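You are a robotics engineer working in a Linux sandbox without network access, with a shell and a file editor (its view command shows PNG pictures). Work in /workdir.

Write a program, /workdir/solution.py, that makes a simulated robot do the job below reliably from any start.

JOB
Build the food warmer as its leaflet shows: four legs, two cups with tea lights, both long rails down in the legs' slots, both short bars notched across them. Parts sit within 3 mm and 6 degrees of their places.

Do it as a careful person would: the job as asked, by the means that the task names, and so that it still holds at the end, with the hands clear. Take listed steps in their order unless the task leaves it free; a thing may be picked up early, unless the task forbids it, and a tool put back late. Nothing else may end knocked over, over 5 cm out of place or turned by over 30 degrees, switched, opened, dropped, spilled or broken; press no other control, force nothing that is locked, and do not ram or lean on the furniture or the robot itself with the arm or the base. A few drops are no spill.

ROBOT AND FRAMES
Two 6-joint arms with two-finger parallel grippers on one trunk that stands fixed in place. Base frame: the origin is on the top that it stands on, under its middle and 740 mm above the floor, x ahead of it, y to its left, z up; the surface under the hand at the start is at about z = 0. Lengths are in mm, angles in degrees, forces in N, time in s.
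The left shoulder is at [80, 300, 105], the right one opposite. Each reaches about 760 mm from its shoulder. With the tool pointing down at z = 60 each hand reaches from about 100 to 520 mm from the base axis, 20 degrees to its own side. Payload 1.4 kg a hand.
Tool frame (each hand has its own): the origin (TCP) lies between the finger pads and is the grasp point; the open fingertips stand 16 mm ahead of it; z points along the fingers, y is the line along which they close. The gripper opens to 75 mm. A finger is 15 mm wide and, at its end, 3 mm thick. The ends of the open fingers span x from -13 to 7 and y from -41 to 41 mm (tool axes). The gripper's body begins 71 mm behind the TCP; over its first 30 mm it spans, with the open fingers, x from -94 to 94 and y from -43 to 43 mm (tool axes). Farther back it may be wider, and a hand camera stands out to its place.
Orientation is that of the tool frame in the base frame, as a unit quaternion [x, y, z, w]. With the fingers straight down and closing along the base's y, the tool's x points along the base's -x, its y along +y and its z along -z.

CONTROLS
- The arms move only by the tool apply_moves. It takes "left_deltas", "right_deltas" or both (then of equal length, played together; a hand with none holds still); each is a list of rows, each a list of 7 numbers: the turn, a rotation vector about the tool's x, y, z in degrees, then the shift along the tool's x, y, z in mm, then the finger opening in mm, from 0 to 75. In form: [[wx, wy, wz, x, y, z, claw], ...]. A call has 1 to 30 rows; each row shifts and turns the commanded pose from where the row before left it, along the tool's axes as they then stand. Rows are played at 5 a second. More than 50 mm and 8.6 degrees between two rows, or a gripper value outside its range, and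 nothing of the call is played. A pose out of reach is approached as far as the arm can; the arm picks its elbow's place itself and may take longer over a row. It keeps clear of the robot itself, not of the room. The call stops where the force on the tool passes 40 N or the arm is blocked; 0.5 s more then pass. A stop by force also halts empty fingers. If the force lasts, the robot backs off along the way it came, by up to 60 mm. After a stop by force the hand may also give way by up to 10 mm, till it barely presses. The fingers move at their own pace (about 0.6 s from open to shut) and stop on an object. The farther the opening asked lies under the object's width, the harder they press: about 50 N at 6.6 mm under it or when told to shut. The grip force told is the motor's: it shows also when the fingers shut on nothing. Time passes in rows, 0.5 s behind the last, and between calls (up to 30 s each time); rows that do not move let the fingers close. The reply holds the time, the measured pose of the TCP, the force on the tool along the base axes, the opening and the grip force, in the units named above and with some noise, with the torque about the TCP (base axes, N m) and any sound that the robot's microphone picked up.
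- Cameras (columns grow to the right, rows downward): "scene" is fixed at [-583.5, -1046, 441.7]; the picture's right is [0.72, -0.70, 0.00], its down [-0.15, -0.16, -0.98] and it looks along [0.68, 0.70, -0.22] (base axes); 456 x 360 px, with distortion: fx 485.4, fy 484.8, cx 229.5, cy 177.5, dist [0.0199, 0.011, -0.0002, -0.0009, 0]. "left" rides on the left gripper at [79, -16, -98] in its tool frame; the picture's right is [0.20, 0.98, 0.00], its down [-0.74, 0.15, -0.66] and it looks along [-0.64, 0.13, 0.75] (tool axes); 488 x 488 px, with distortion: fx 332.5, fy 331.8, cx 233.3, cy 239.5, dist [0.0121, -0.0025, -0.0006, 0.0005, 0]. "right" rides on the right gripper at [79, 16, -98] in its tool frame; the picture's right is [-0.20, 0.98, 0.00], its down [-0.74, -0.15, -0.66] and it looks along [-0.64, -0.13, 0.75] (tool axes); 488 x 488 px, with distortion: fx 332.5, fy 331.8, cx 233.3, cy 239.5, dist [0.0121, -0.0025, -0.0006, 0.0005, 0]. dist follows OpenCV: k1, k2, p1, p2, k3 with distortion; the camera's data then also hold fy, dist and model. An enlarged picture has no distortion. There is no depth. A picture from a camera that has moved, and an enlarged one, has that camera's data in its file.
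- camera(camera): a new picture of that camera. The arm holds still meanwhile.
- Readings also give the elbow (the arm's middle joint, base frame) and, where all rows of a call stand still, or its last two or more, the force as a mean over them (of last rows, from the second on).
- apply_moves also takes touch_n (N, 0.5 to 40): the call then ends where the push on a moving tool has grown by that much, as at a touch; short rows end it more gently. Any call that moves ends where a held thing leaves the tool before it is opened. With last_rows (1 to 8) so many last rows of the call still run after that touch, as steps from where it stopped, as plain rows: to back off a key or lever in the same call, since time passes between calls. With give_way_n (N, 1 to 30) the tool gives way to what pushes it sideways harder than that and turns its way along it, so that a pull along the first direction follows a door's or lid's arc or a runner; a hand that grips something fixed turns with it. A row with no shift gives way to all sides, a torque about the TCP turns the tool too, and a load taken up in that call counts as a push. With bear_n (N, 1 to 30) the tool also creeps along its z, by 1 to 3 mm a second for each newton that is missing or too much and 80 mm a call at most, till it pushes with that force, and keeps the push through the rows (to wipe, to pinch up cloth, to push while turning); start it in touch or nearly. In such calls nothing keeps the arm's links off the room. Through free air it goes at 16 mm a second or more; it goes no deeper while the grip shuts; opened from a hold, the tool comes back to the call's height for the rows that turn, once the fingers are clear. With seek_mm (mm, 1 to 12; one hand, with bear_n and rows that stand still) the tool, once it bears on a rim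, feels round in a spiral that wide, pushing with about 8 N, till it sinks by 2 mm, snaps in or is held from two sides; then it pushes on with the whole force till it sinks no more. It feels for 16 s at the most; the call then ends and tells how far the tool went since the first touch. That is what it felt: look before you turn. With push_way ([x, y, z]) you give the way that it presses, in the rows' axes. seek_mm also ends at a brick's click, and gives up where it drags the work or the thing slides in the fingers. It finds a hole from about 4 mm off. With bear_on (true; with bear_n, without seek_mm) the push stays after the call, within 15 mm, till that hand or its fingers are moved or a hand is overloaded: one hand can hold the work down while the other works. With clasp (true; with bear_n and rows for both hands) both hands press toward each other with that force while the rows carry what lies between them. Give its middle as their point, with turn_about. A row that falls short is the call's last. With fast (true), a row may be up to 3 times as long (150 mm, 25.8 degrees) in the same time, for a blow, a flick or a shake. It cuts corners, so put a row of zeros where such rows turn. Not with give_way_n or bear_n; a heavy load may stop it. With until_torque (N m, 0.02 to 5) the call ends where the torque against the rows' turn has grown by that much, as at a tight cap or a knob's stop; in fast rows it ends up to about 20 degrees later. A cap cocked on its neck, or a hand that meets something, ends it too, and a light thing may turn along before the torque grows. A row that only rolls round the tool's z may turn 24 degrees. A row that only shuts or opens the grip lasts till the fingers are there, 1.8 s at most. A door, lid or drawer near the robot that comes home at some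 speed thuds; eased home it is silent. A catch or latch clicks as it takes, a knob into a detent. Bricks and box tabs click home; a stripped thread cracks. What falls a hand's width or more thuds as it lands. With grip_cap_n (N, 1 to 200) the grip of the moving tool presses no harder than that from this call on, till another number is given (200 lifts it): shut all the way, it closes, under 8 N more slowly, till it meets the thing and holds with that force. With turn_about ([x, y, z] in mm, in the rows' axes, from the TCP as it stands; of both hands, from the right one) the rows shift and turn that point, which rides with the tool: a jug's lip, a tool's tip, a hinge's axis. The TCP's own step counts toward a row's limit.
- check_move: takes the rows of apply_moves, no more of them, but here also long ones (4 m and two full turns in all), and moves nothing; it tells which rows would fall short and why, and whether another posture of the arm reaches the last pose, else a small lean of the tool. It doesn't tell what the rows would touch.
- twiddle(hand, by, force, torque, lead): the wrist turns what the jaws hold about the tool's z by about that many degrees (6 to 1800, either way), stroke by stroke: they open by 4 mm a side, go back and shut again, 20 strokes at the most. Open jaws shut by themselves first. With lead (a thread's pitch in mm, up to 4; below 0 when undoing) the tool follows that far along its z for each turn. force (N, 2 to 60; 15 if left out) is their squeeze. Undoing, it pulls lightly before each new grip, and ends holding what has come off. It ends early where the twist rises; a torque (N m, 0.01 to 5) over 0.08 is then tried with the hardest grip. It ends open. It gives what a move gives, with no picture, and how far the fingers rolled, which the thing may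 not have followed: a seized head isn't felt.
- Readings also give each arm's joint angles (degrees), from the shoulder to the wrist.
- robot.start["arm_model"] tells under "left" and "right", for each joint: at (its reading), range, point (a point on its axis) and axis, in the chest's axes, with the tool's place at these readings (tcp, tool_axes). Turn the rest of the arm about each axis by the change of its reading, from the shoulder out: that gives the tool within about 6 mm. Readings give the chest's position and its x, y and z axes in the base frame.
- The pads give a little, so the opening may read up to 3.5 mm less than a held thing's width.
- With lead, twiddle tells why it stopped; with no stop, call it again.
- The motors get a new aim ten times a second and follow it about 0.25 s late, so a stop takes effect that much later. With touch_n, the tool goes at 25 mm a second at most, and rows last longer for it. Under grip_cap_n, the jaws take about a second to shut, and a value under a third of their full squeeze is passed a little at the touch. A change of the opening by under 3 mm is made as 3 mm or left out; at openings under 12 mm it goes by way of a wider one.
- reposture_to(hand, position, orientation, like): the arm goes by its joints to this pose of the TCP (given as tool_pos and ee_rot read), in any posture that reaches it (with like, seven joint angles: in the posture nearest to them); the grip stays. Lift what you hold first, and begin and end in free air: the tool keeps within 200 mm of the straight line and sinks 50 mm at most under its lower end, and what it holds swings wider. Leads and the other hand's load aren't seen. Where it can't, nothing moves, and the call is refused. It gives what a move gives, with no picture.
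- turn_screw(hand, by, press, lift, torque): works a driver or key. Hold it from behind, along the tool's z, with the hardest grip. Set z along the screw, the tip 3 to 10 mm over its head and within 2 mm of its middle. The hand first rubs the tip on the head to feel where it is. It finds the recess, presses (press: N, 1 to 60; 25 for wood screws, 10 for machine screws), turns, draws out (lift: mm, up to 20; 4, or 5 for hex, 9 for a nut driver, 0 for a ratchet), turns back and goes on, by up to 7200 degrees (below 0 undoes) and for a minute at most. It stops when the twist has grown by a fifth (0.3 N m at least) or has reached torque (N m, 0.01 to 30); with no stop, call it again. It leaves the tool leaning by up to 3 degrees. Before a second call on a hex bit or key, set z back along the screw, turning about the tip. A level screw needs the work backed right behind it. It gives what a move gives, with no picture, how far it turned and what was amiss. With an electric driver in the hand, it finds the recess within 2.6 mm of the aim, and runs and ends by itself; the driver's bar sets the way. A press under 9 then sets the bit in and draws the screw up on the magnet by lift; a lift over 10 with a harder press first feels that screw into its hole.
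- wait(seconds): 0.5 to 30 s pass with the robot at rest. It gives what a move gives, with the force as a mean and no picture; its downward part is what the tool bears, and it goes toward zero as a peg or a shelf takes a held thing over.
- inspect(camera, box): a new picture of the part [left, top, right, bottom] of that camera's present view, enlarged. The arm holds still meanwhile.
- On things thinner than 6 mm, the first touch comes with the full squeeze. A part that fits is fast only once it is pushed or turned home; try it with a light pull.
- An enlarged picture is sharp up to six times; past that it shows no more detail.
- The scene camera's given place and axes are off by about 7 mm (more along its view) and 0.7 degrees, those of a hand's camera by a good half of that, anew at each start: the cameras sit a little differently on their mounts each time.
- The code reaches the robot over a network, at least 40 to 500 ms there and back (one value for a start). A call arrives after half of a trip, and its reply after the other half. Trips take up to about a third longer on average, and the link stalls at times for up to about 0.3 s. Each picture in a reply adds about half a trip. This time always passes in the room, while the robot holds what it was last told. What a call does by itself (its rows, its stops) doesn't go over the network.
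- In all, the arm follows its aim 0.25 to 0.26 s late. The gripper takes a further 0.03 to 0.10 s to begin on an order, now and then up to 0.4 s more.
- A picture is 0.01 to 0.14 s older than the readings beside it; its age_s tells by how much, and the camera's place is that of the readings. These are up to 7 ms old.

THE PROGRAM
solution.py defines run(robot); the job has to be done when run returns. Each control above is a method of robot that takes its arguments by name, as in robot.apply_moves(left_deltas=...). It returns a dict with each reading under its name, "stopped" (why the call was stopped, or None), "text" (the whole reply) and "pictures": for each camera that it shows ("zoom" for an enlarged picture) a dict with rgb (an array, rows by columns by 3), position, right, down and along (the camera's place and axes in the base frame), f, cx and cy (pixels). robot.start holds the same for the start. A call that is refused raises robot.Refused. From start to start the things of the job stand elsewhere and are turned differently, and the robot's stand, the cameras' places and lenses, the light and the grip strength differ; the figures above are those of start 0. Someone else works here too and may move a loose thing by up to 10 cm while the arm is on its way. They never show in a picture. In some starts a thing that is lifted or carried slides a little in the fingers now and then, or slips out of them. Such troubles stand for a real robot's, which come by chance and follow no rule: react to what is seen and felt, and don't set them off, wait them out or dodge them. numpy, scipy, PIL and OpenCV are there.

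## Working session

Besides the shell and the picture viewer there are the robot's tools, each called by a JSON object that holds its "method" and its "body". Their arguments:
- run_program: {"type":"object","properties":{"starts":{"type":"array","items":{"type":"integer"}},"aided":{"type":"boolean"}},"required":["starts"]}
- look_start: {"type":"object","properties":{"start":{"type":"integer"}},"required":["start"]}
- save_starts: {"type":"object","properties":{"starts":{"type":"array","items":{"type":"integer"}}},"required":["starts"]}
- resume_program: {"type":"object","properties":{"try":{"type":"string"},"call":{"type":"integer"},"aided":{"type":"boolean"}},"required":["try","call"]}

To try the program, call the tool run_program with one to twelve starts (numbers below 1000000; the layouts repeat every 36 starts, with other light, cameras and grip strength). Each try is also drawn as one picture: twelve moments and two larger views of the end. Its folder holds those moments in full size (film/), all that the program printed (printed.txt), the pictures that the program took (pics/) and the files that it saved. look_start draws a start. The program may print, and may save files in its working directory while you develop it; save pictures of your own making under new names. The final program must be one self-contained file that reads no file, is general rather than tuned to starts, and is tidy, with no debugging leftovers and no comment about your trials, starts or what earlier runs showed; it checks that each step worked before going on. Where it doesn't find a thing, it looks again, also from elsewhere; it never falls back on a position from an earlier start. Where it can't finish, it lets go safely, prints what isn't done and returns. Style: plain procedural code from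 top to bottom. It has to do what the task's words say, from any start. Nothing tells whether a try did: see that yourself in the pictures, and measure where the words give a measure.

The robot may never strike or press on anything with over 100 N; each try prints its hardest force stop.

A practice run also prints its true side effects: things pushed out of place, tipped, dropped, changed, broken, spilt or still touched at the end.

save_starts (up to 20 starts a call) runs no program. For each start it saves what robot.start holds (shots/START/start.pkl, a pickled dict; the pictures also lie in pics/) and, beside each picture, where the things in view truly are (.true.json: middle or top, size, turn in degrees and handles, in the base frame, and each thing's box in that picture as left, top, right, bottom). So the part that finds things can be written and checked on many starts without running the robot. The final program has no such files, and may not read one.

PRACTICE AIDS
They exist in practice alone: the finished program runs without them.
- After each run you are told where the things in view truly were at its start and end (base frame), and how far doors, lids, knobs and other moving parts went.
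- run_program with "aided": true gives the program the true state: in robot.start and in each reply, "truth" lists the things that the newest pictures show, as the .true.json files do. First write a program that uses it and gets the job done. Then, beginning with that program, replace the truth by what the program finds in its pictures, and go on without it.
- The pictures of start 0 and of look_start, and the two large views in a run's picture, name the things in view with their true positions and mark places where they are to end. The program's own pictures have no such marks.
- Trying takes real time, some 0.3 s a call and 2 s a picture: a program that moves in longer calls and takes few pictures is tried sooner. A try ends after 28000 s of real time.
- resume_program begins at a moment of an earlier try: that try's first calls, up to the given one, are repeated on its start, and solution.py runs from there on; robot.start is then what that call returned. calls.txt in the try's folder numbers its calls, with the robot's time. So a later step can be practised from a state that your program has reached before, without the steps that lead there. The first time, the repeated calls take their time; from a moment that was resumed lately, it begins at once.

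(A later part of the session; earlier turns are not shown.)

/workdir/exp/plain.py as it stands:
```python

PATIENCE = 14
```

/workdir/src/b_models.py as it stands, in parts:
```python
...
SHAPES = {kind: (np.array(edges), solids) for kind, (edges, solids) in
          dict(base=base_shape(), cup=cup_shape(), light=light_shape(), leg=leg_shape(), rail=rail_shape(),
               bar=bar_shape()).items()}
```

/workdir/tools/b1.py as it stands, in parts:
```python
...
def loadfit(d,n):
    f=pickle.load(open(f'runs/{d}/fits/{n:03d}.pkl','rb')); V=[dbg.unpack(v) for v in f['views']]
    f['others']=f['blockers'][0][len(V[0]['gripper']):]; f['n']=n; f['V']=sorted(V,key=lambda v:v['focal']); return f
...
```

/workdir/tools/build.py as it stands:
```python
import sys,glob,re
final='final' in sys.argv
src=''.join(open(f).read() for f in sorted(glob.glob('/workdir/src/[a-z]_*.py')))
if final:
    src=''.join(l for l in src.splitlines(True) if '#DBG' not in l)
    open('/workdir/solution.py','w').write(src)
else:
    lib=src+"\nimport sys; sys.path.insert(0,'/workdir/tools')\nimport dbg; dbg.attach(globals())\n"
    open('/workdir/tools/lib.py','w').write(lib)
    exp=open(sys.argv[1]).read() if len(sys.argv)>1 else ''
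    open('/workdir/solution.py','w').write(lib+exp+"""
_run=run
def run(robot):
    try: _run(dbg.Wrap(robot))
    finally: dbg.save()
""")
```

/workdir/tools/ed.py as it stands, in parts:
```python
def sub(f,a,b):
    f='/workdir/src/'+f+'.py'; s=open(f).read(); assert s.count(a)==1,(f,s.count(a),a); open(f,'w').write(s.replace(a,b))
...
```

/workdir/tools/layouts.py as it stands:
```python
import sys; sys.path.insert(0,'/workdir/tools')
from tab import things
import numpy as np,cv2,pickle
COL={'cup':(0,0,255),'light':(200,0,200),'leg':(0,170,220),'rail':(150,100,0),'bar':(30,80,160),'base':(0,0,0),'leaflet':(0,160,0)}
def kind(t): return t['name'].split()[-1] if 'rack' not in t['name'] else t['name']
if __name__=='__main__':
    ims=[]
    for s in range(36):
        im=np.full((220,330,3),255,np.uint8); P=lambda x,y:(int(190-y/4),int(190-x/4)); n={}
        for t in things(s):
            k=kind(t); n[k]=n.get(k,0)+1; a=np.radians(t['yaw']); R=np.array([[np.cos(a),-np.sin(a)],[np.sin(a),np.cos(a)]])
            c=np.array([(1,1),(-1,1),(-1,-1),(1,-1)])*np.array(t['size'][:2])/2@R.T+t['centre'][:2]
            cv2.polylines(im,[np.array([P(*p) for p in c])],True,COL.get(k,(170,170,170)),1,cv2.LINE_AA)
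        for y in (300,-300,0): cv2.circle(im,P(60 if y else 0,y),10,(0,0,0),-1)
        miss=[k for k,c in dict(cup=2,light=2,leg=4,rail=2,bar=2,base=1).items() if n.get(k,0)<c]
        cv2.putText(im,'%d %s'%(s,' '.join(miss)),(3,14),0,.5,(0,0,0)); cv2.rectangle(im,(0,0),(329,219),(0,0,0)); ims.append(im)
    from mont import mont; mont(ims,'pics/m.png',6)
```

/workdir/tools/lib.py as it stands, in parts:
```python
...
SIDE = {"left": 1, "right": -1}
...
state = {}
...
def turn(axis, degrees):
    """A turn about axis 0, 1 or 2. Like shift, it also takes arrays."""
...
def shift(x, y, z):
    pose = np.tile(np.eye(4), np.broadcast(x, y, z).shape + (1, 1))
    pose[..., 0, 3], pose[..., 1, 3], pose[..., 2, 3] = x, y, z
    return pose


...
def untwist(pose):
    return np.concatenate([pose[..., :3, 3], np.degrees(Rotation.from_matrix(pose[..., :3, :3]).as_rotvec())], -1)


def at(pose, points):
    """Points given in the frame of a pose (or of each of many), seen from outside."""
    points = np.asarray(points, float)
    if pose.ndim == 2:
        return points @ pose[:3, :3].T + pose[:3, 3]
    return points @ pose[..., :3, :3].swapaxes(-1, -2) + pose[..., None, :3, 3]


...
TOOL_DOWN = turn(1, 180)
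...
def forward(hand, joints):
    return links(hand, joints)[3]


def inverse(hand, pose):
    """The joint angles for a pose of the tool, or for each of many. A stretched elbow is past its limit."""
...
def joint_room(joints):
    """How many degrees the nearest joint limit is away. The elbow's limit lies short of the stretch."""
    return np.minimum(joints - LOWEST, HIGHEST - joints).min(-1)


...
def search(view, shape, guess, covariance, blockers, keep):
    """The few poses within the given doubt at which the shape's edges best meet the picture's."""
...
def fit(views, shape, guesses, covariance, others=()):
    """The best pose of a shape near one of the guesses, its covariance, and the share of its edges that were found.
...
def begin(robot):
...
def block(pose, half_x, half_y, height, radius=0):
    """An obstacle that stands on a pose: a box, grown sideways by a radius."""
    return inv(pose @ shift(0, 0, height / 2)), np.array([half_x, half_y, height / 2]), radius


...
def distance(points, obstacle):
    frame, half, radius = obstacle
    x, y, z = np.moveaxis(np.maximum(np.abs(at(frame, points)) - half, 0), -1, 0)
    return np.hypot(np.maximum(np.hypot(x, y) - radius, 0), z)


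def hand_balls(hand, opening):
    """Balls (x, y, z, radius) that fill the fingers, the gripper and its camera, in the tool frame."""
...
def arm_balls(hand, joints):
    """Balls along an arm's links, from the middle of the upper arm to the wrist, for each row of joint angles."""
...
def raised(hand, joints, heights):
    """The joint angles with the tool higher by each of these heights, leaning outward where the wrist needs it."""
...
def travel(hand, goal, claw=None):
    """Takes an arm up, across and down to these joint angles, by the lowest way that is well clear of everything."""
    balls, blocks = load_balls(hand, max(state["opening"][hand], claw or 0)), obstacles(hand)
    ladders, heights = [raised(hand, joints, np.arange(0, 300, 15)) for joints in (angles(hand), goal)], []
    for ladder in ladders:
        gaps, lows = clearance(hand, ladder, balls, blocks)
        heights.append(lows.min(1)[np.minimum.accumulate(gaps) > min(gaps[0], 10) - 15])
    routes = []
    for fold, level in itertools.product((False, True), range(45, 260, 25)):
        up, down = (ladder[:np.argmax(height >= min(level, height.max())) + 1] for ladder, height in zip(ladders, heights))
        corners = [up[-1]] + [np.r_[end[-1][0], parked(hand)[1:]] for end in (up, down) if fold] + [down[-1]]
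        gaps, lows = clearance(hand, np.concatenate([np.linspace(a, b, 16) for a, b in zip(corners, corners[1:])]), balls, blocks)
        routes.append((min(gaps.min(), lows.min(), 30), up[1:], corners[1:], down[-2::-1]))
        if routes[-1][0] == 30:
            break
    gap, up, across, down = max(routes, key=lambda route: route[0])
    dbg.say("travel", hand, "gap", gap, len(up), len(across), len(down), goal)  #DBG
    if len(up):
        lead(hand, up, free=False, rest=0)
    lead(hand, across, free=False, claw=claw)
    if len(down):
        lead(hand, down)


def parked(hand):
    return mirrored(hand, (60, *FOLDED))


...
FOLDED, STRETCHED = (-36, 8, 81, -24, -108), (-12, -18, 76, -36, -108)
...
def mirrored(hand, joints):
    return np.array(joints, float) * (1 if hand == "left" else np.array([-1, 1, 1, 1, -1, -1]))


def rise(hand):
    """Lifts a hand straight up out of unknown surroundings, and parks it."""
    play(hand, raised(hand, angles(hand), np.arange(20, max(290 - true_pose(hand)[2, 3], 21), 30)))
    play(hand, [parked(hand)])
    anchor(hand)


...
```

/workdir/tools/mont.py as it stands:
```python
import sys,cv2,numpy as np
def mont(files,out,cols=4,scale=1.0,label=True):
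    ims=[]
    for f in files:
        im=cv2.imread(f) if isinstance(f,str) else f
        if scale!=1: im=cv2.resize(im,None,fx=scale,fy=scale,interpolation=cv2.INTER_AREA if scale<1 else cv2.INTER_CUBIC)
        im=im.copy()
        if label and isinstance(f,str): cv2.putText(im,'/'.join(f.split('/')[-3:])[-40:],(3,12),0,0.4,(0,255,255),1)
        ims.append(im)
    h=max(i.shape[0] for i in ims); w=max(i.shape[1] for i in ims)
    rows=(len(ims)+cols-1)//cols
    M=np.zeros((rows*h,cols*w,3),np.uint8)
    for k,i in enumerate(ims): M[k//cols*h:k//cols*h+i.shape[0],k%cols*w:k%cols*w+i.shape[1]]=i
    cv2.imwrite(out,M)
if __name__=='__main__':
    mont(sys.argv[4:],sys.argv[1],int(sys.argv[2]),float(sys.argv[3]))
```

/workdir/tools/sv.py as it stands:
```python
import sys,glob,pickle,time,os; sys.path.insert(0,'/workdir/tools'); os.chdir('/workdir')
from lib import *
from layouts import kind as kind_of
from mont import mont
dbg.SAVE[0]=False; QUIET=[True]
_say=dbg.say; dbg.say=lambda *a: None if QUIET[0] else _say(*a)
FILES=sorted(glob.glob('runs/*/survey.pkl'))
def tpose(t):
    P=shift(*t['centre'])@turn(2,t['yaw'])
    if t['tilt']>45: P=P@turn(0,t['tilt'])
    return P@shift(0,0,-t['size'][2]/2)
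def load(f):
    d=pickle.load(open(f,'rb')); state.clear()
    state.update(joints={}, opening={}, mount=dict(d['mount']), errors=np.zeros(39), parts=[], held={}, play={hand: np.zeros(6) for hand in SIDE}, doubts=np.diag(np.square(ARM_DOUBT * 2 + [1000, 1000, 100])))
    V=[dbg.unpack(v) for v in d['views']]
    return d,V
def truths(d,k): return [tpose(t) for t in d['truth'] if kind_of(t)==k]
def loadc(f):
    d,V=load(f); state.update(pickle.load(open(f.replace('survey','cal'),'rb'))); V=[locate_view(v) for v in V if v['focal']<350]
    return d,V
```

```bash
cd /workdir; cat tools/b1.py | head -40; cat tools/t10.py | head -60; cat tools/gm.py
```

```text
from sv import *
import re
def loadfit(d,n):
    f=pickle.load(open(f'runs/{d}/fits/{n:03d}.pkl','rb')); V=[dbg.unpack(v) for v in f['views']]
    f['others']=f['blockers'][0][len(V[0]['gripper']):]; f['n']=n; f['V']=sorted(V,key=lambda v:v['focal']); return f
if __name__=='__main__':
  for d in ['021_start0','021_start7','021_start10','021_start3']:
    for l in open(f'runs/{d}/dbg.txt'):
        m=re.search(r'fit (\d+) warmer share (\S+)',l)
        if m and float(m[2])<0.5:
            f=loadfit(d,int(m[1])); t=time.time()
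            cov=doubt((3,3,2,.6,.6,.6),inv(f['guess'])@f['V'][0]['tool'])
            P,_,sh=fit(f['V'],f['shape'],[f['guess']],cov,f['others'])
            print(d,m[1],len(f['V']),m[2],'%.2f'%sh,untwist(inv(f['guess']@twist(np.zeros(6)))@P),untwist(inv(f['V'][0]['tool'])@P@inv(f['guess'])@f['V'][0]['tool']),'%.1fs'%(time.time()-t))
import sys; sys.path.insert(0,'/workdir/tools')
from b1 import *
import glob
HELD,corr=pickle.load(open('tools/held.pkl','rb'))
CASES=[]
for d in sorted(glob.glob('runs/02[24]_start*')):
    name=d[5:]
    if (name,'left') not in corr: continue
    L=[l for l in open(d+'/dbg.txt') if 'candidate' not in l and 'SLID' not in l]
    for i,l in enumerate(L):
        m=re.search(r'PASSED leg \S+ height (\S+)',l)
        if m and float(m[1])<7:
            j=i-1
            while 'warmer' in L[j]: j-=1
            nl=int(re.search(r'fit (\d+)',L[j])[1]); fw=max((loadfit(name,int(re.search(r'fit (\d+)',L[k])[1])) for k in range(j+1,i)),key=lambda f:f['res'][2])
            f=loadfit(name,nl); 
            base=f['V'][0]['pose']@inv(fw['V'][0]['pose'])@fw['res'][0]
            seat=min((base@PLACES[p][1] for p in PLACES_OF['leg']),key=lambda s:norm(s[:3,3]-f['res'][0][:3,3]))
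            if norm((inv(seat)@f['res'][0])[:2,3])>8: continue
            in_cam=inv(f['V'][0]['pose'])@seat
            while 'hover' not in L[j]: j-=1
            j-=1
            while 'warmer' in L[j]: j-=1
            nl=int(re.search(r'fit (\d+)',L[j])[1]); f=loadfit(name,nl); seat=f['V'][0]['pose']@in_cam
            f['V']=[dict(v,image=smooth(v).astype(np.float16)) for v in f['V']]; del f['views']
            v=f['V'][0]; C=corr[name,v['hand']]; f['g']=v['tool']@C@inv(v['tool'])@f['guess']; f['pads']=v['tool']@C@shift(*PAD)
            CASES.append((name,nl,f,seat))
def leg(w=8.85,foot=(8.85,2,0),rep=1,rep2=1,long_r=0):
    edges, solids = [], [box((-w, -w, 2), (w, w, 73.9))]
    h,z,r=foot
    for k in range(4):
        T=turn(2,90*k)
        edges+=rep*edge(*at(T,[(h,-7.5,z),(h,7.5,z)]),r,at(T,(0.7,0,-0.7)) if r else (0,0,0))
        edges+=rep2*edge(*at(T,[(w,-w,73.9),(w,w,73.9)]))
    for a, b in np.multiply(CORNERS, 1.):
        edges += edge((a*w, b*w, 2), (a*w, b*w, 86.5)) + edge((a*w, (12.45-w) * b, 73.9), (a*w, (12.45-w)* b, 86.5))
    for side in (6.23, -6.23):
        foot, neck, top = ([(a * x, side + b * y, z) for a, b in CORNERS] for x, y, z in ((w, 2.62+w-8.85, 73.9), (w, 2.62+w-8.85, 86.5), (7.5, 1.27, 88)))
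        edges += loop(neck) + loop(top); solids.append(hull(foot + neck + top))
    return np.array(edges), solids
def test(label,show=False,**kw):
    S=leg(**kw); R=[]
    for name,nl,f,seat in CASES:
        P,c,s=fit(f['V'],S,[f['g']],doubt((3,0.3,3,0.4,2,0.4),inv(f['g'])@f['pads']),f['others'])
        e=at(inv(seat),f['V'][0]['pose'][:3,3]); u=unit(e*(1,1,0)); o=at(inv(seat),P[:3,3])
        R.append((o@unit(e),o@u,o[2],s,np.degrees(np.arcsin(unit(e)[2]))))
        if show and abs(R[-1][0])>1.5: print('  ',name,nl,np.array(R[-1]))
    R=np.array(R); print(label,kw,'med',np.median(R,0)[:4],'pct',np.percentile(R[:,0],[8,25,75,92]),'low',R[R[:,4]<42,0],flush=True)
if __name__=='__main__':
    print(len(CASES))
    test('old')
    test('old',w=8.7)
    for w in (8.85,8.7):
      for foot in ((7.5,1.5,1.5),(6,3,3),(8.85,2,0)):
        test('',foot=foot,rep=5,rep2=2,w=w)
import sys,glob,cv2; sys.path.insert(0,'/workdir/tools')
from mont import mont
ims=[]; d=None
for a in sys.argv[2:]:
    if '_' in a: d=a; continue
    n,_,i=a.partition('.'); ims+=[cv2.imread(f) for f in sorted(glob.glob('/workdir/runs/%s/fits/%03d_%s_*.jpg'%(d,int(n),i or '*')))]
mont(ims,'/workdir/pics/m.png',int(sys.argv[1]))
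```

```bash
cd /workdir; python tools/build.py exp/plain.py; cat > tools/t11.py <<'E'
import sys; sys.path.insert(0,'/workdir/tools')
from b1 import *
import glob
# re-fit all sight fits of standing rails and bars
for d in sorted(glob.glob('runs/024_start*')):
    name=d[5:]; L=open(d+'/dbg.txt').readlines()
    for i,l in enumerate(L):
        m=re.search(r'sight (\S+) (rail|bar)\S+ .* t(\d+)',l)
        if m and int(m[3])<30:
            n=int(re.search(r'fit (\d+)',L[i-1])[1]); f1=loadfit(name,n-1); f2=loadfit(name,n); k=m[2]
            if f1['kind']!=k: continue
            P,_,s1=fit(f1['V'],SHAPES[k],[f1['guess']],f1['cov'],f1['others'])
            P2,_,s2=fit(f2['V'],SHAPES[k],[P],f2['cov'],f2['others'])
            roll=lambda P:np.degrees(np.arcsin(P[2,1]))
            print(name,n,k,'guess %.1f | old %.1f %.1f (%.2f) | new %.1f %.1f (%.2f)'%(roll(f1['guess']),roll(f1['res'][0]),roll(f2['res'][0]),f2['res'][2],roll(P),roll(P2),s2), 'z %.1f %.1f'%(f2['res'][0][2,3],P2[2,3]),flush=True)
E
python tools/t11.py 2>&1 | tail -100
```

```text
024_start11 382 bar guess -0.3 | old -0.5 -0.4 (0.78) | new -0.5 -0.5 (0.78) z -0.1 -0.8
024_start12 404 rail guess 0.4 | old 0.3 0.2 (0.67) | new 0.4 0.3 (0.67) z 11.1 11.1
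024_start12 406 rail guess 0.2 | old 0.3 0.2 (0.67) | new 0.4 0.2 (0.67) z 9.4 9.5
024_start12 440 rail guess -0.9 | old -0.5 -0.1 (0.84) | new -0.5 -0.1 (0.84) z 0.2 0.2
024_start12 442 rail guess -0.1 | old -0.2 -0.0 (0.82) | new -0.2 -0.1 (0.82) z 0.3 0.3
024_start12 458 bar guess -1.1 | old -0.6 -0.6 (0.68) | new -0.5 -0.6 (0.68) z 7.1 6.8
024_start12 460 bar guess -0.6 | old -0.7 -0.8 (0.66) | new -0.8 -0.8 (0.66) z 7.2 7.2
024_start12 481 bar guess -1.9 | old -0.7 -0.8 (0.69) | new -0.7 -0.8 (0.70) z 7.5 7.3
024_start12 483 bar guess -0.8 | old -0.7 -0.5 (0.63) | new -0.7 -0.5 (0.63) z 9.4 9.4
024_start13 406 rail guess 1.1 | old -1.8 -2.2 (0.87) | new -1.6 -2.2 (0.87) z 1.8 1.6
024_start13 408 rail guess -2.2 | old -1.1 -0.6 (0.73) | new -1.1 -0.6 (0.73) z -0.1 -0.1
024_start13 422 rail guess 0.1 | old -0.3 -0.1 (0.81) | new -0.3 -0.1 (0.81) z 1.2 1.1
024_start13 424 rail guess -0.1 | old -0.2 0.0 (0.83) | new -0.2 -0.0 (0.83) z 1.1 1.2
024_start13 426 rail guess 0.0 | old -0.4 -0.0 (0.81) | new -0.4 -0.1 (0.80) z 0.6 0.7
024_start13 428 rail guess -0.0 | old -0.3 -0.0 (0.82) | new -0.3 -0.1 (0.82) z 1.0 1.1
024_start13 430 rail guess -0.0 | old -0.4 0.0 (0.81) | new -0.4 -0.0 (0.80) z 0.5 0.7
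024_start13 432 rail guess 0.0 | old -0.4 -4.5 (0.82) | new -0.4 -4.4 (0.82) z 1.3 1.5
024_start13 434 rail guess 4.5 | old 1.1 0.3 (0.82) | new 1.1 0.3 (0.82) z -1.2 -1.1
024_start13 436 rail guess 0.3 | old -0.1 -0.0 (0.80) | new -0.1 -0.0 (0.80) z -2.0 -2.0
024_start13 452 bar guess -0.5 | old -0.3 -0.5 (0.76) | new -0.2 -0.4 (0.76) z 2.9 2.7
024_start13 454 bar guess -0.5 | old -0.1 -0.5 (0.76) | new -0.1 -0.5 (0.76) z 4.7 4.6
024_start13 468 bar guess 0.1 | old 0.1 -0.2 (0.77) | new 0.2 -0.2 (0.77) z 1.5 0.7
024_start13 470 bar guess -0.2 | old 0.1 -0.2 (0.78) | new 0.1 -0.3 (0.78) z 3.4 3.4
024_start14 333 rail guess 0.4 | old -6.4 -6.7 (0.84) | new -6.0 -6.7 (0.83) z 7.5 7.3
024_start14 335 rail guess -6.7 | old -3.3 -0.6 (0.69) | new -3.3 -0.6 (0.69) z 7.8 7.8
024_start14 393 bar guess -0.5 | old 0.2 -0.0 (0.79) | new 0.2 -0.1 (0.79) z -0.6 -0.8
024_start14 395 bar guess -0.0 | old -0.1 -0.2 (0.77) | new -0.1 -0.1 (0.77) z -1.5 -1.2
024_start14 409 bar guess -0.8 | old 0.4 0.3 (0.75) | new 0.5 0.3 (0.74) z 6.3 6.1
024_start14 411 bar guess 0.3 | old 0.7 0.1 (0.74) | new 0.7 0.1 (0.74) z 7.1 7.5
024_start15 346 rail guess 0.4 | old -0.7 -0.7 (0.71) | new -0.7 -0.7 (0.71) z -0.2 -0.2
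024_start15 348 rail guess -0.7 | old -0.9 -0.7 (0.73) | new -0.9 -0.7 (0.73) z -0.3 -0.4
024_start15 362 rail guess -2.4 | old -0.7 -0.3 (0.85) | new -0.8 -0.3 (0.85) z 0.8 1.0
024_start15 364 rail guess -0.3 | old -0.5 -0.1 (0.83) | new -0.5 -0.1 (0.83) z -1.8 -1.6
024_start15 380 bar guess -0.9 | old 1.8 1.8 (0.91) | new 1.7 1.9 (0.91) z -3.6 -3.0
024_start15 382 bar guess 1.8 | old 4.6 4.7 (0.83) | new 4.4 4.7 (0.88) z -2.6 -3.8
024_start15 386 bar guess -2.7 | old -6.9 7.1 (0.78) | new -0.5 0.2 (0.66) z -4.4 21.4
024_start15 390 bar guess -9.8 | old -12.8 12.9 (0.75) | new -12.7 -13.6 (0.68) z -5.7 19.9
024_start15 394 bar guess -7.8 | old -13.4 13.9 (0.81) | new -13.1 -14.7 (0.68) z -5.0 19.5
024_start15 396 bar guess 13.9 | old 14.2 14.2 (0.67) | new 16.2 16.5 (0.67) z -2.2 -3.7
024_start15 398 bar guess 14.2 | old 14.7 15.0 (0.68) | new 14.6 14.9 (0.65) z 2.5 1.6
024_start15 412 bar guess -16.5 | old -19.7 19.6 (0.85) | new -19.7 -19.6 (0.81) z -7.0 16.1
024_start2 330 rail guess 1.3 | old 4.7 5.1 (0.82) | new 4.6 5.2 (0.81) z -5.1 -4.5
024_start2 332 rail guess 5.1 | old 0.1 -0.0 (0.78) | new 0.1 -0.0 (0.78) z -2.9 -2.9
024_start2 334 rail guess 1.2 | old 0.5 0.1 (0.80) | new 0.5 0.0 (0.80) z -1.7 -1.9
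024_start2 336 rail guess 0.1 | old -0.2 -0.4 (0.77) | new -0.2 -0.4 (0.77) z -2.8 -3.0
024_start2 352 rail guess -0.0 | old 2.9 3.3 (0.82) | new 2.8 3.1 (0.79) z -3.7 -3.7
024_start2 354 rail guess 3.3 | old 0.1 0.0 (0.79) | new 0.1 0.1 (0.79) z -3.0 -2.9
024_start2 356 rail guess 0.0 | old 5.0 5.5 (0.76) | new 0.2 -0.0 (0.73) z -5.3 -4.8
024_start2 358 rail guess 5.5 | old 0.2 0.1 (0.79) | new 0.2 0.1 (0.78) z -3.2 -3.2
024_start2 374 bar guess 0.7 | old -0.1 -0.4 (0.74) | new -0.2 -0.4 (0.74) z 3.6 3.5
024_start2 376 bar guess -0.4 | old -0.6 -0.5 (0.70) | new -0.6 -0.5 (0.70) z 4.5 4.5
024_start2 390 bar guess 0.1 | old -0.0 -6.0 (0.82) | new -0.1 0.6 (0.75) z -6.4 -6.2
024_start2 392 bar guess -6.0 | old 0.6 0.7 (0.81) | new 0.7 0.7 (0.81) z -4.5 -4.6
024_start4 349 rail guess -1.1 | old 0.3 0.8 (0.74) | new 0.2 0.8 (0.75) z 2.6 2.6
024_start4 351 rail guess 0.8 | old 0.3 0.8 (0.60) | new 0.5 0.7 (0.60) z 2.9 2.9
024_start4 356 rail guess -1.0 | old 0.4 0.9 (0.67) | new 0.4 0.9 (0.67) z 13.7 13.7
024_start4 358 rail guess 0.9 | old 0.6 0.4 (0.66) | new 0.6 0.4 (0.66) z 13.0 13.0
024_start5 305 rail guess 1.2 | old 2.2 2.3 (0.76) | new 2.2 2.3 (0.76) z 5.9 5.9
024_start5 307 rail guess 2.3 | old 2.6 2.7 (0.76) | new 2.6 2.7 (0.76) z 6.6 6.6
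024_start5 327 rail guess -0.6 | old -0.5 -0.3 (0.83) | new -0.5 -0.3 (0.83) z 7.9 8.1
024_start5 329 rail guess -0.3 | old -0.6 -0.4 (0.81) | new -0.7 -0.4 (0.81) z 7.3 7.4
024_start5 343 bar guess -0.1 | old -0.2 -0.2 (0.77) | new -0.2 -0.3 (0.77) z -1.1 -1.2
024_start5 345 bar guess -0.2 | old -0.4 -0.4 (0.70) | new -0.4 -0.4 (0.70) z -1.3 -1.4
024_start5 359 bar guess 1.5 | old 0.6 0.5 (0.82) | new 0.5 0.5 (0.82) z 0.6 0.5
024_start5 361 bar guess 0.5 | old 0.4 0.3 (0.79) | new 0.4 0.3 (0.79) z -1.2 -1.2
024_start6 370 rail guess -0.3 | old -0.8 -0.6 (0.74) | new -0.9 -0.6 (0.74) z 8.0 8.2
024_start6 372 rail guess -0.6 | old -0.6 -0.6 (0.72) | new -0.6 -0.6 (0.72) z 8.0 8.1
024_start6 464 rail guess -9.3 | old -8.9 -8.7 (0.78) | new -8.9 -8.7 (0.78) z 196.2 196.2
024_start6 466 rail guess -8.7 | old -8.6 -8.6 (0.76) | new -8.6 -8.6 (0.76) z 195.8 195.7
024_start6 480 bar guess -0.1 | old 0.1 -0.1 (0.80) | new 0.0 -0.2 (0.80) z -0.9 -1.1
024_start6 482 bar guess -0.1 | old -0.3 -0.3 (0.78) | new -0.3 -0.4 (0.78) z -1.7 -1.9
024_start6 498 bar guess -0.9 | old -0.6 -0.3 (0.76) | new -0.6 -0.3 (0.76) z 7.0 7.0
024_start6 500 bar guess -0.3 | old 0.2 0.1 (0.70) | new 0.2 0.1 (0.70) z 6.1 6.1
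024_start8 359 rail guess 0.6 | old 0.4 0.1 (0.80) | new 0.4 0.1 (0.80) z 0.7 0.7
024_start8 361 rail guess 0.1 | old -0.2 -0.3 (0.78) | new -0.2 -0.3 (0.78) z -1.0 -1.0
024_start8 389 rail guess -1.1 | old -0.5 -0.3 (0.77) | new -0.5 -0.3 (0.77) z 8.3 8.4
024_start8 391 rail guess -0.3 | old -0.4 -0.1 (0.79) | new -0.4 -0.1 (0.80) z 7.2 7.3
024_start8 405 bar guess -0.1 | old 5.0 5.4 (0.83) | new 0.3 -0.2 (0.78) z -6.0 -2.3
024_start8 409 bar guess 0.4 | old -0.2 -0.5 (0.81) | new -0.2 -0.5 (0.81) z -2.5 -2.5
024_start8 411 bar guess -0.5 | old -0.9 -0.9 (0.79) | new -0.8 -0.9 (0.79) z -2.4 -2.3
024_start8 429 bar guess -12.0 | old -17.4 18.2 (0.84) | new -17.2 -19.8 (0.73) z -5.2 19.0
024_start8 433 bar guess 23.5 | old 22.1 -21.2 (0.63) | new 21.7 21.2 (0.57) z -7.7 16.0
024_start8 439 bar guess -31.7 | old -28.7 -28.6 (0.87) | new -28.7 -28.4 (0.83) z -8.5 -7.8
024_start8 443 bar guess 27.8 | old 27.1 -27.6 (0.59) | new 26.8 27.3 (0.54) z -10.1 10.9
024_start9 332 rail guess -0.2 | old -4.3 -4.6 (0.85) | new -4.1 -4.7 (0.85) z -1.5 -1.2
024_start9 334 rail guess -4.6 | old -11.7 -11.9 (0.81) | new -11.4 -11.9 (0.81) z -2.2 -2.1
024_start9 350 rail guess -0.1 | old -1.0 -8.6 (0.82) | new -0.8 -0.1 (0.66) z -4.1 -3.6
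024_start9 352 rail guess -8.6 | old -14.2 -14.0 (0.63) | new -13.9 -14.0 (0.63) z -2.8 -2.7
024_start9 354 rail guess -14.0 | old -12.6 -12.4 (0.53) | new -12.6 -12.4 (0.53) z 2.2 1.4
024_start9 360 rail guess -5.2 | old -8.8 8.8 (0.49) | new -8.7 -8.9 (0.47) z 0.8 25.7
024_start9 362 rail guess 8.8 | old 6.4 -1.4 (0.51) | new 7.3 -1.3 (0.52) z 2.1 -0.7
024_start9 364 rail guess -1.4 | old -8.6 -8.9 (0.51) | new -7.9 -8.9 (0.51) z -0.7 -0.8
024_start9 368 rail guess -0.8 | old -4.4 4.9 (0.47) | new -4.0 -4.8 (0.47) z 1.0 26.0
024_start9 370 rail guess 4.9 | old 9.3 9.7 (0.55) | new 8.8 9.7 (0.55) z 2.5 2.8
024_start9 372 rail guess 9.7 | old 13.0 13.1 (0.54) | new 12.7 13.1 (0.54) z 2.6 2.7
024_start9 374 rail guess 13.1 | old 10.0 3.3 (0.54) | new 11.6 3.4 (0.53) z 2.9 2.2
024_start9 376 rail guess 3.3 | old -3.7 -3.8 (0.48) | new -3.3 -3.8 (0.48) z 2.1 2.3
024_start9 378 rail guess -3.8 | old 4.0 4.7 (0.54) | new 2.3 4.7 (0.54) z 7.6 7.1
024_start9 380 rail guess 4.7 | old 7.7 7.9 (0.53) | new 7.5 7.9 (0.53) z 7.0 7.0
024_start9 384 rail guess 2.7 | old 8.6 -8.9 (0.51) | new 8.2 8.9 (0.47) z 9.0 34.7
```

```bash
cd /workdir; python tools/gm.py 3 024_start15 385.0 386.1 390.1 024_start8 429.1 433.1 439.1; grep -A14 "fit 427 " runs/024_start8/dbg.txt | cut -c1-170
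```

```text
[639 1337s] fit 427 bar share 0.87 off [ 1.01 -0.04  0.35 -2.24 -0.21  0.21] sd [0.2  0.14 0.18 0.21 0.42 0.35]
[639 1337s] CHECK bar 0.85 [ 0.81 -1.33 -0.19 -2.56 -0.08 -0.8 ] free 0.87 [ 0.55 -1.51 -0.41 -2.53 -0.78 -0.21]
[639 1337s] CK 639 placed 11 held []
[639 1337s] jobs bar []
[639 1341s] detours [('right', np.float64(12.0)), ('left', np.float64(11.0)), ('left', np.float64(11.6)), ('left', np.float64(12.1)), ('left', np.float64(9.4)), ('right',
[639 1341s] travel left gap 28.95 7 1 13 [-85.52  15.4    5.13  53.39   6.84  24.03]
[642 1347s] TROUBLE the left arm did not get through: it fell short
[642 1347s] CK 642 placed 11 held []
[642 1347s] travel left gap 26.31 3 1 0 [  60.  -36.    8.   81.  -24. -108.]
[646 1353s] jobs bar []
[646 1357s] detours [('right', np.float64(13.2)), ('right', np.float64(12.3)), ('left', np.float64(11.6)), ('right', np.float64(12.9)), ('right', np.float64(11.7)), ('rig
[646 1357s] travel right gap 30 0 1 0 [ 84.61 -20.52  40.12  52.24 -11.95   6.45]
[649 1363s] fit 428 bar share 0.72 off [-7.21  2.    3.25  5.42 -0.06  0.05] sd [1.06 0.09 1.53 0.34 0.71 0.09]
[650 1365s] fit 429 bar share 0.84 off [-1.63  0.31 -3.99  0.75  0.96  0.12] sd [1.19 0.16 0.77 0.39 0.76 0.03]
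[650 1365s] sight 0.84 bar(136,-81) e[ 9. -7. -6.] y-1 t18
```

View /workdir/pics/m.png

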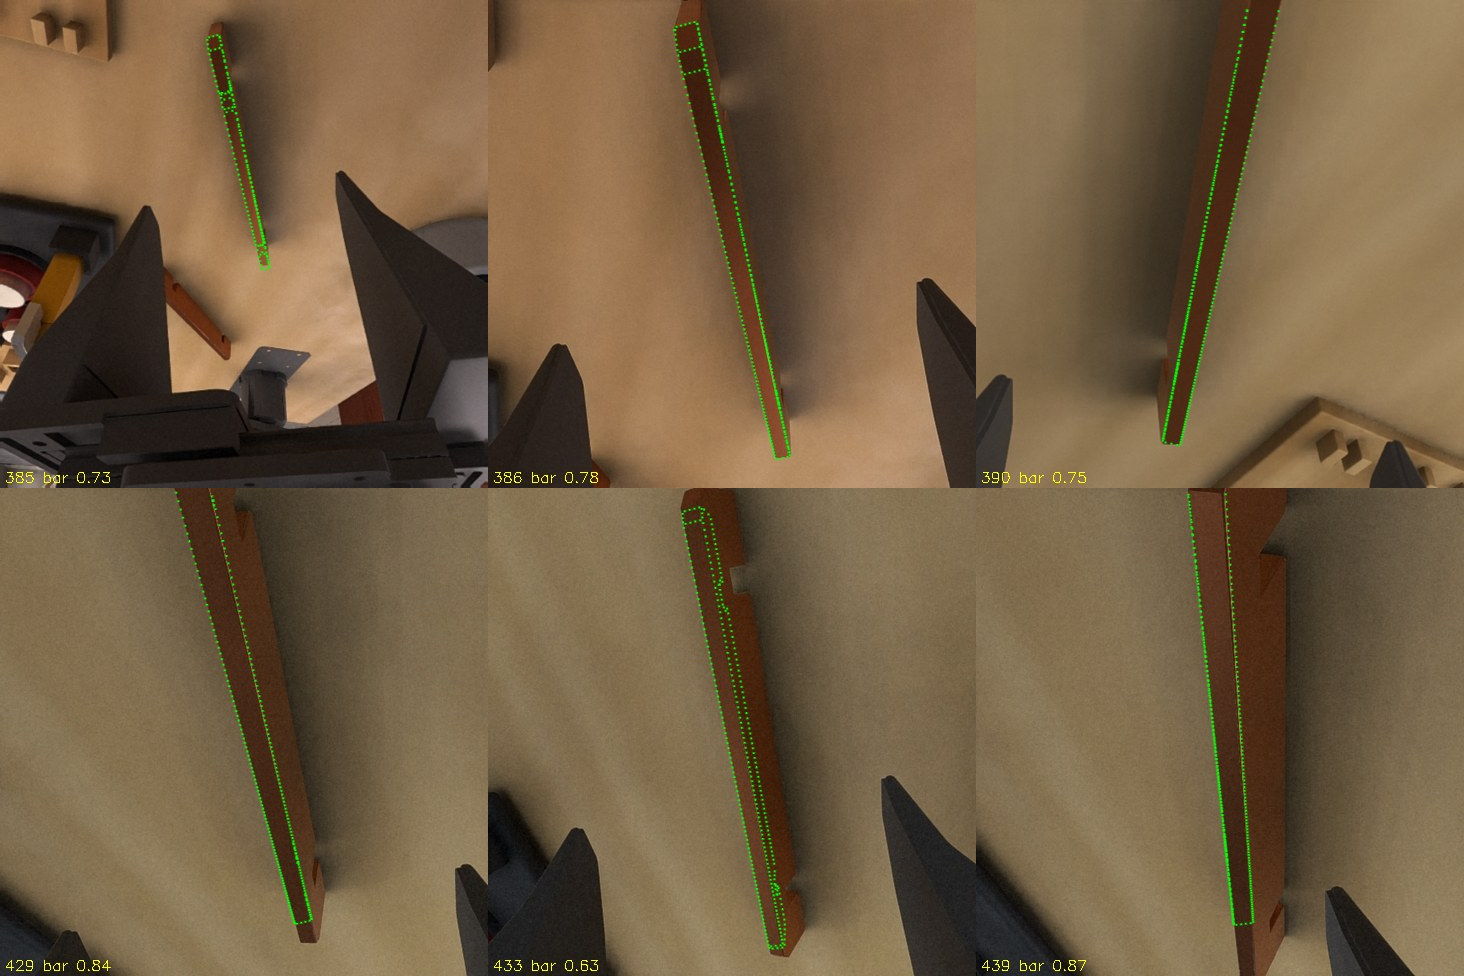

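```bash
cd /workdir; cat exp/plain.py exp/drops.py exp/res.py; cat tools/build.py; cat tools/body.py | head -30; cat tools/pl.py
```

```text
PATIENCE = 14

PATIENCE = 16
dbg.HAZARD[:] = 1, 4


def run(robot):
    import glob, os
    best = []
    for f in glob.glob("/workdir/runs/*/ck/*.pkl"):
        n = int(os.path.basename(f)[:4]); d = os.path.dirname(os.path.dirname(f))
        if os.path.exists(d + "/calls.txt"):
            t = [float(l.split()[1]) for l in open(d + "/calls.txt") if l.split()[0] == str(n)]
            if t: best.append((round(abs(t[0] - robot.start["time"]), 1), -os.path.getmtime(f), f))
    print(min(best))
    dbg.restore(robot, min(best)[2])
    work()
import sys,glob,re
final='final' in sys.argv
src=''.join(open(f).read() for f in sorted(glob.glob('/workdir/src/[a-z]_*.py')))
if final:
    src=''.join(l for l in src.splitlines(True) if '#DBG' not in l)
    open('/workdir/solution.py','w').write(src)
else:
    lib=src+"\nimport sys; sys.path.insert(0,'/workdir/tools')\nimport dbg; dbg.attach(globals())\n"
    open('/workdir/tools/lib.py','w').write(lib)
    exp=open(sys.argv[1]).read() if len(sys.argv)>1 else ''
    open('/workdir/solution.py','w').write(lib+exp+"""
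_run=run
def run(robot):
    try: _run(dbg.Wrap(robot))
    finally: dbg.save()
""")
import sys; sys.path.insert(0,'/workdir/tools')
from sv import *
import re
np.set_printoptions(precision=0,suppress=True,linewidth=170)
state.update(errors=np.zeros(39))
def gaps(h,q,op,qo):
    B=hand_balls(h,op); P=at(forward(h,q),B[:,:3]); A,S=arm_balls(h,q); pts=np.r_[P,A]; sz=np.r_[B[:,3],S]; out={}
    o=OTHER[h]
    bl=dict(trunk=[block(np.eye(4),0,0,60,48)],mast=[block(turn(1,-14),0,0,700,30)],own=[block(shift(60,300*SIDE[h],0),0,0,150,42)],ofoot=[block(shift(60,300*SIDE[o],0),0,0,150,60)],
      oarm=[block(shift(*point-(0,0,40)),0,0,80,45) for point in arm_balls(o,qo)[0]]+[block(forward(o,qo)@shift(0,0,-170),95,55,186)])
    for k,b in bl.items():
        d=np.min([distance(pts,x)-sz for x in b],0)
        if k=='own': d[len(B):len(B)+2]=99
        out[k]=(d.min(),d.argmin() if d.argmin()<len(B) else len(B)-1-d.argmin())
    return out
OK=[]
for d in sorted(glob.glob('runs/02[24]_start*')):
    L=pickle.load(open(d+'/log.pkl','rb'))['log']; prev=None
    for e in L:
        t=e['r']['text']; m=re.search(r'would meet the ([^;]*);[^)]*',t)
        for h in SIDE:
            if prev is None or np.abs(prev['q'][h]-e['q'][h]).max()>0.3 or (m and h in t[max(0,m.start()-140):m.start()]):
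                g=gaps(h,e['q'][h],e['r'][h+'_opening'],e['q'][OTHER[h]])
                if m: print(d[5:],e['call'],h,m[1],e['q'][h],'op %d'%e['r'][h+'_opening'],' '.join('%s %.0f(%d)'%(k,*v) for k,v in g.items() if v[0]<70))
                elif not e['r'].get('stopped'): OK.append((d[5:],e['call'],h,e['q'][h],g))
        prev=e
for k in ('trunk','mast','own','ofoot','oarm'):
    seen=set(); n=0
    for o in sorted(OK,key=lambda o:o[4][k][0]):
        if (o[0],o[1]//20) in seen: continue
from sv import *
from tab import things
LEAF={2:(583,-215),4:(583,-15),5:(583,-215),9:(583,-215),11:(583,-115),15:(583,-215),20:(583,-115),21:(583,-215),22:(533,35),24:(583,-215),26:(583,-215),30:(583,-115),31:(533,-165),32:(583,85),34:(583,-215)}
EXTRA={6:[(191,199)],32:[(501,375)]}
def setup(s):
    T=things(s); state.clear()
    class R: start=pickle.load(open('shots/%d/start.pkl'%s,'rb'))
    begin(R); state['joints']={h:parked(h) for h in SIDE}; state['aim']=dict(state['joints']); state['play']={h:np.zeros(6) for h in SIDE}
    B=[tpose(t) for t in T if kind_of(t)=='base'][0]; state['errors'][36:]=B[0,3],B[1,3],yaw_of(B)
    state['parts']=[dict(kind=kind_of(t),pose=tpose(t)) for t in T if kind_of(t) in GATES]+[dict(kind='cup',pose=shift(*p,0)) for p in EXTRA.get(s,[])]
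    L=[t['centre'][:2] for t in T if kind_of(t)=='leaflet']; L=L[0] if L else LEAF[s]
    lo=min(at(p['pose'],[(SIZE[p['kind']][0]*a,0,0) for a in(1,-1)])[:,1].min() for p in state['parts'])-65
    state['racks']=[block(shift(*p['pose'][:2,3],0)@turn(2,yaw_of(p['pose'])),24,24,28) for p in loose('leg')]
    state['fixtures']=[leaflet_block(shift(L[0]-96,L[1],0)),block(shift(500,lo-300,0),170,300,215),block(shift(300,lo-300,0),100,300,80)]
if __name__=='__main__':
  for s in (map(int,sys.argv[1:]) if len(sys.argv)>1 else range(36)):
    setup(s); out=[]; t0=time.time(); C=[]; dbg.say=lambda *a: C.append(a)
    out.append('far%.0f'%max(norm(p['pose'][:2,3]-base_pose()[:2,3]) for p in state['parts']))
    out.append('vp%s'%[len(viewpoints(h,base_pose()[:3,3],240,480,6,150)) or -len(viewpoints(h,base_pose()[:3,3],480,700,6,150)) for h in SIDE])
    while open_places():
        pl=open_places(); k=PLACES[pl[0]][0]; job=None
        try: job=choose_job(pl)
        except RuntimeError: pass
        if job is None:
            out.append(k+':NONE'); part=(loose(k) or [dict(kind=k)])[0]; place=pl[0]
            if 'pose' not in part: state['parts'].append(part)
        else:
            part,h,P,g,place=job; out.append('%s%s%.0f'%(k[:2],h[0].upper(),max(c[2] for c in C[-1][2]) if C[-1][0]=='jobs' else -min(c[1] for c in C[-1][1])))
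        part.update(place=place,on_base=PLACES[place][1])
    print(s,*out,'%.0fs'%(time.time()-t0))
```

```bash
cd /workdir; cat tools/ed.py; python - <<'E'
import sys; sys.path.insert(0,'tools')
from ed import *
sub('h_move','return mirrored(hand, (60, *FOLDED))','return mirrored(hand, (60, *STRETCHED))')
sub('h_move','np.r_[end[-1][0], parked(hand)[1:]] for end','np.r_[end[-1][0], mirrored(hand, (0, *FOLDED))[1:]] for end')
E
cat > exp/map.py <<'E'


def run(robot):
    import pickle
    begin(robot)
    for hand in SIDE:
        rise(hand)
    state["errors"][36:] = 600, 0, 0
    rnd, out = np.random.default_rng(1), []
    hand = "left"
    for n in range(900):
        what = ("trunk", "trunk", "trunk", "foot", "mast", "other")[n % 6]
        for _ in range(20000):
            centre = dict(trunk=(0, 0, 0), foot=(60, 300, 0), mast=(-40, 0, 0), other=(60, -300, 0))[what]
            z = rnd.uniform(*dict(trunk=(5, 170), foot=(5, 150), mast=(150, 450), other=(10, 300))[what])
            a = rnd.uniform(*dict(trunk=(-70, 100), foot=(-120, 120), mast=(-30, 100), other=(20, 110))[what])
            way = np.array([np.cos(np.radians(a)), np.sin(np.radians(a)), 0])
            r0 = dict(trunk=200, foot=240, mast=230, other=300)[what]
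            R = turn(2, rnd.uniform(0, 360)) @ turn(1, rnd.uniform(0, 40)) @ turn(2, rnd.uniform(0, 360)) @ TOOL_DOWN
            pts = np.array(centre) + (0, 0, z) + way * (r0 - 7 * np.arange(24))[:, None]
            P = shift(*pts.T) @ R
            Q = inverse(hand, P)
            ok = np.minimum.accumulate(joint_room(Q)) > 1
            if ok.sum() >= dict(trunk=22, foot=14, mast=18, other=12)[what]:
                break
        else:
            continue
        P, Q = P[ok], Q[ok]
        high = raised(hand, Q[0], [100])[0]
        path = np.r_[np.linspace(parked(hand), high, 6), Q]
        poses = forward(hand, path)
        claw = float(rnd.choice([20, 40, 75]))
        rows = [[*s[3:], *s[:3], claw] for s in untwist(inv(poses[:-1]) @ poses[1:]).tolist()]
        try:
            r = robot.check_move(left_deltas=rows)
            text = r["text"]
        except robot.Refused as e:
            text = "REFUSED " + str(e)
        out.append((what, path[1:], claw, text))
        if n < 6:
            print(what, text)
    pickle.dump(out, open("map.pkl", "wb"))
E
python tools/build.py exp/map.py
```

```text
def sub(f,a,b):
    f='/workdir/src/'+f+'.py'; s=open(f).read(); assert s.count(a)==1,(f,s.count(a),a); open(f,'w').write(s.replace(a,b))
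def func(f,name,new):
    import re
    f='/workdir/src/'+f+'.py'; s=open(f).read()
    m=re.search(r'^def %s\(.*?(?=^\S|\Z)'%name,s,re.S|re.M); assert m,(f,name)
    tail='\n\n\n' if m.end()<len(s) else '\n'
    open(f,'w').write(s[:m.start()]+(new.strip('\n')+tail if new.strip() else '')+s[m.end():])
```

{"method": "run_program", "body": {"starts": [0], "aided": true}}

```text
start 0: the program ran to its end; ended at 144 s after 906 calls; force stops 0; side effects: none; picture: runs/025_start0/film.png
truly, at the start (base frame, mm): cast iron warmer base middle [347.0, 20.0, 18.0], turned -80.0 degrees; slotted brass leg middle [424.0, 292.0, 52.0], turned -104.0 degrees; slotted brass leg middle [486.0, 277.0, 52.0], turned -14.0 degrees; slotted brass leg middle [409.0, 230.0, 52.0], turned -14.0 degrees; slotted brass leg middle [471.0, 215.0, 52.0], turned -104.0 degrees; long steel rail middle [233.0, -299.0, 12.0], turned -96.0 degrees; short copper bar middle [139.0, -109.0, 12.0], turned -102.0 degrees; red candle cup middle [305.0, 284.0, 10.0], turned 53.0 degrees; tea light middle [156.0, 156.0, 12.0], turned 61.0 degrees; long steel rail middle [520.0, 27.0, 12.0], turned -79.0 degrees; short copper bar middle [350.0, -273.0, 20.0], turned -91.0 degrees; red candle cup middle [207.0, -82.0, 10.0], turned 89.0 degrees; tea light middle [317.0, 365.0, 12.0], turned 96.0 degrees; bar rack middle [370.0, -273.0, 9.0], turned -91.0 degrees; leg rack middle [447.0, 254.0, 14.0], turned -104.0 degrees; warmer leaflet middle [583.0, -315.0, 133.0], turned -90.0 degrees
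truly, at the end (base frame, mm): cast iron warmer base middle [347.0, 20.0, 18.0], turned -80.0 degrees; slotted brass leg middle [424.0, 292.0, 52.0], turned -104.0 degrees; slotted brass leg middle [486.0, 277.0, 52.0], turned -14.0 degrees; slotted brass leg middle [409.0, 230.0, 52.0], turned -14.0 degrees; slotted brass leg middle [471.0, 215.0, 52.0], turned -104.0 degrees; long steel rail middle [233.0, -299.0, 12.0], turned -96.0 degrees; short copper bar middle [139.0, -109.0, 12.0], turned -102.0 degrees; red candle cup middle [305.0, 284.0, 10.0], turned 53.0 degrees; tea light middle [156.0, 156.0, 12.0], turned 61.0 degrees; long steel rail middle [520.0, 27.0, 12.0], turned -79.0 degrees; short copper bar middle [350.0, -273.0, 20.0], turned -91.0 degrees; red candle cup middle [207.0, -82.0, 10.0], turned 89.0 degrees; tea light middle [317.0, 365.0, 12.0], turned 96.0 degrees; square post middle [435.0, -545.0, 104.0], turned -90.0 degrees; square post middle [435.0, -645.0, 104.0], turned -90.0 degrees; round plunger rod middle [435.0, -595.0, 72.0], turned -90.0 degrees
trunk left hand would fall short: row 22, 23, 24, 25, 26, 27, 28, 29 (row 22: the arm would meet the robot's body; short by 9.0 mm and 0.0 degrees; no clear posture reaches the last pose from here; it does with the tool turned by [-20.0, 16.0, -15.0] degrees about the base axes)
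trunk left hand would fall short: row 22, 23, 24, 25, 26, 27, 28, 29 (row 22: the arm would meet the robot's body; short by 6.0 mm and 0.0 degrees; no clear posture reaches the last pose from here)
trunk left hand would fall short: row 25, 26, 27, 28, 29 (row 25: the arm would meet the robot's body; short by 10.0 mm and 0.0 degrees; no clear posture reaches the last pose from here)
foot every row is in reach
mast left hand would fall short: row 23, 24, 25, 26, 27, 28, 29 (row 23: the arm would meet the robot's body; short by 7.0 mm and 0.0 degrees; no clear posture reaches the last pose from here; it does with the tool turned by [-29.0, 0.0, -6.0] degrees about the base axes)
other every row is in reach
```

```bash
cd /workdir; cat > tools/mapfit.py <<'E'
import sys; sys.path.insert(0,'/workdir/tools')
from sv import *
import re, collections
M=pickle.load(open('runs/025_start0/map.pkl','rb')); state.update(errors=np.zeros(39))
C=collections.Counter(); D=[]
for what,Q,claw,t in M:
    m=re.search(r'\(row (\d+): ([^;]*); short by (\S+) mm',t)
    C[what,m[2] if m else t[:30]]+=1
    if not m: D.append((what,None,Q[5:],None,claw))
    elif int(m[1])>6:
        r=int(m[1])-1; s=float(m[3])
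        # boundary between row r-1 and r
        f=np.clip(1-s/7,-1,1); qb=Q[r-1]+f*(Q[r]-Q[r-1])
        D.append((what,m[2],Q[5:r-1],qb,claw))
if __name__=='__main__':
  for k,v in sorted(C.items()): print(k,v)
  def gaps(q,op):
    h='left'; B=hand_balls(h,op); P=at(forward(h,q),B[:,:3]); A,S=arm_balls(h,q); pts=np.r_[P,A]; sz=np.r_[B[:,3],S]; out={}
    o='right'; qo=parked(o)
    bl=dict(trunk=[block(np.eye(4),0,0,60,48)],mast=[block(turn(1,-14),0,0,700,30)],own=[block(shift(60,300,0),0,0,150,42)],ofoot=[block(shift(60,-300,0),0,0,150,60)],
      oarm=[block(shift(*point-(0,0,40)),0,0,80,45) for point in arm_balls(o,qo)[0]])
    for k,b in bl.items():
        d=np.min([distance(pts,x)-sz for x in b],0)
        if k=='own': d[len(B):len(B)+2]=99
        out[k]=(d.min(),d.argmin() if d.argmin()<len(B) else len(B)-1-d.argmin(),pts[d.argmin()])
    return out
  for w in ('trunk','foot','mast','other'):
    R=[]
    for what,why,ok,qb,claw in D:
        if what==w and why and 'meet' in why:
            g=gaps(qb,claw); k=min(g,key=lambda k:g[k][0]); R.append((k,*g[k]))
    for k in set(r[0] for r in R):
        x=[r[1] for r in R if r[0]==k]; print(w,k,len(x),np.percentile(x,[0,10,25,50,75,90,100]))
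    if w=='trunk':
        for r in sorted(R,key=lambda r:-r[1])[:120:4]: print('   ',r[0],round(r[1]),r[2],r[3].round())
E
python tools/mapfit.py
```

```text
('foot', 'every row is in reach') 18
('foot', "the arm would meet the robot's body") 132
('mast', 'every row is in reach') 71
('mast', 'joint 4 at its end (1 is at the shoulder)') 1
('mast', "the arm would meet the robot's body") 78
('other', 'every row is in reach') 76
('other', 'the arm would meet the other arm') 10
('other', "the arm would meet the robot's body") 64
('trunk', 'every row is in reach') 30
('trunk', 'joint 4 at its end (1 is at the shoulder)') 8
('trunk', 'the arm would meet the other arm') 12
('trunk', "the arm would meet the robot's body") 400
trunk trunk 127 [-9.54 -0.55  3.87 12.65 20.78 24.83 36.04]
trunk own 2 [-14.49  -6.92   4.43  23.36  42.29  53.65  61.22]
trunk mast 187 [-26.   -14.77  -5.89   2.34  13.41  23.21  34.81]
    own 61 131 [101. 193.  68.]
    mast 33 130 [ 32. -22. 168.]
    trunk 31 10 [ 59. -33.  96.]
    trunk 29 130 [ 66. -59.  66.]
    mast 28 10 [  5. -49. 172.]
    mast 27 25 [ 19.  24. 180.]
    trunk 25 74 [68. 14. 79.]
    trunk 24 48 [37. -1. 86.]
    trunk 24 62 [59. 39. 74.]
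    mast 24 48 [ 21.  18. 132.]
    mast 23 10 [  8. -24. 209.]
    mast 23 132 [ 12.  41. 158.]
    trunk 22 92 [ 69. -25.  68.]
    trunk 21 38 [18. 49. 83.]
    trunk 21 42 [70. -0. 66.]
    mast 21 124 [ 15.  39. 139.]
    trunk 20 84 [55. 45. 62.]
    trunk 20 47 [59.  3. 78.]
    mast 20 36 [-52.  74. 149.]
    trunk 19 15 [ 60. -45.  72.]
    mast 19 122 [32. 26. 97.]
    mast 18 0 [  8. -36. 158.]
    trunk 17 132 [72. 12. 74.]
    trunk 16 110 [ 57. -44.  66.]
    mast 15 0 [  7. -22. 181.]
    trunk 15 44 [64.  4. 63.]
    trunk 14 48 [ 26. -40.  76.]
    trunk 14 110 [ 36. -60.  65.]
    trunk 13 130 [ 55. -46.  44.]
    mast 12 122 [ 24.   2. 126.]
foot trunk 2 [ 0.63  7.76 18.47 36.31 54.15 64.85 71.99]
foot mast 3 [39.41 39.71 40.15 40.9  53.95 61.78 67.  ]
foot own 100 [-10.99   2.49  14.    31.02  40.75  47.38  89.32]
mast mast 78 [-24.36 -13.9   -5.81   0.91   8.46  17.41  29.95]
other trunk 2 [-0.16  1.17  3.17  6.49  9.81 11.8  13.13]
other oarm 7 [-11.8  -10.94 -10.31  -2.35  14.45  16.99  17.63]
other ofoot 6 [-10.    -7.78  -3.93   2.83   7.82  10.8   12.74]
other mast 4 [-17.81 -13.9   -8.04  -1.3    7.68  17.57  24.16]
```

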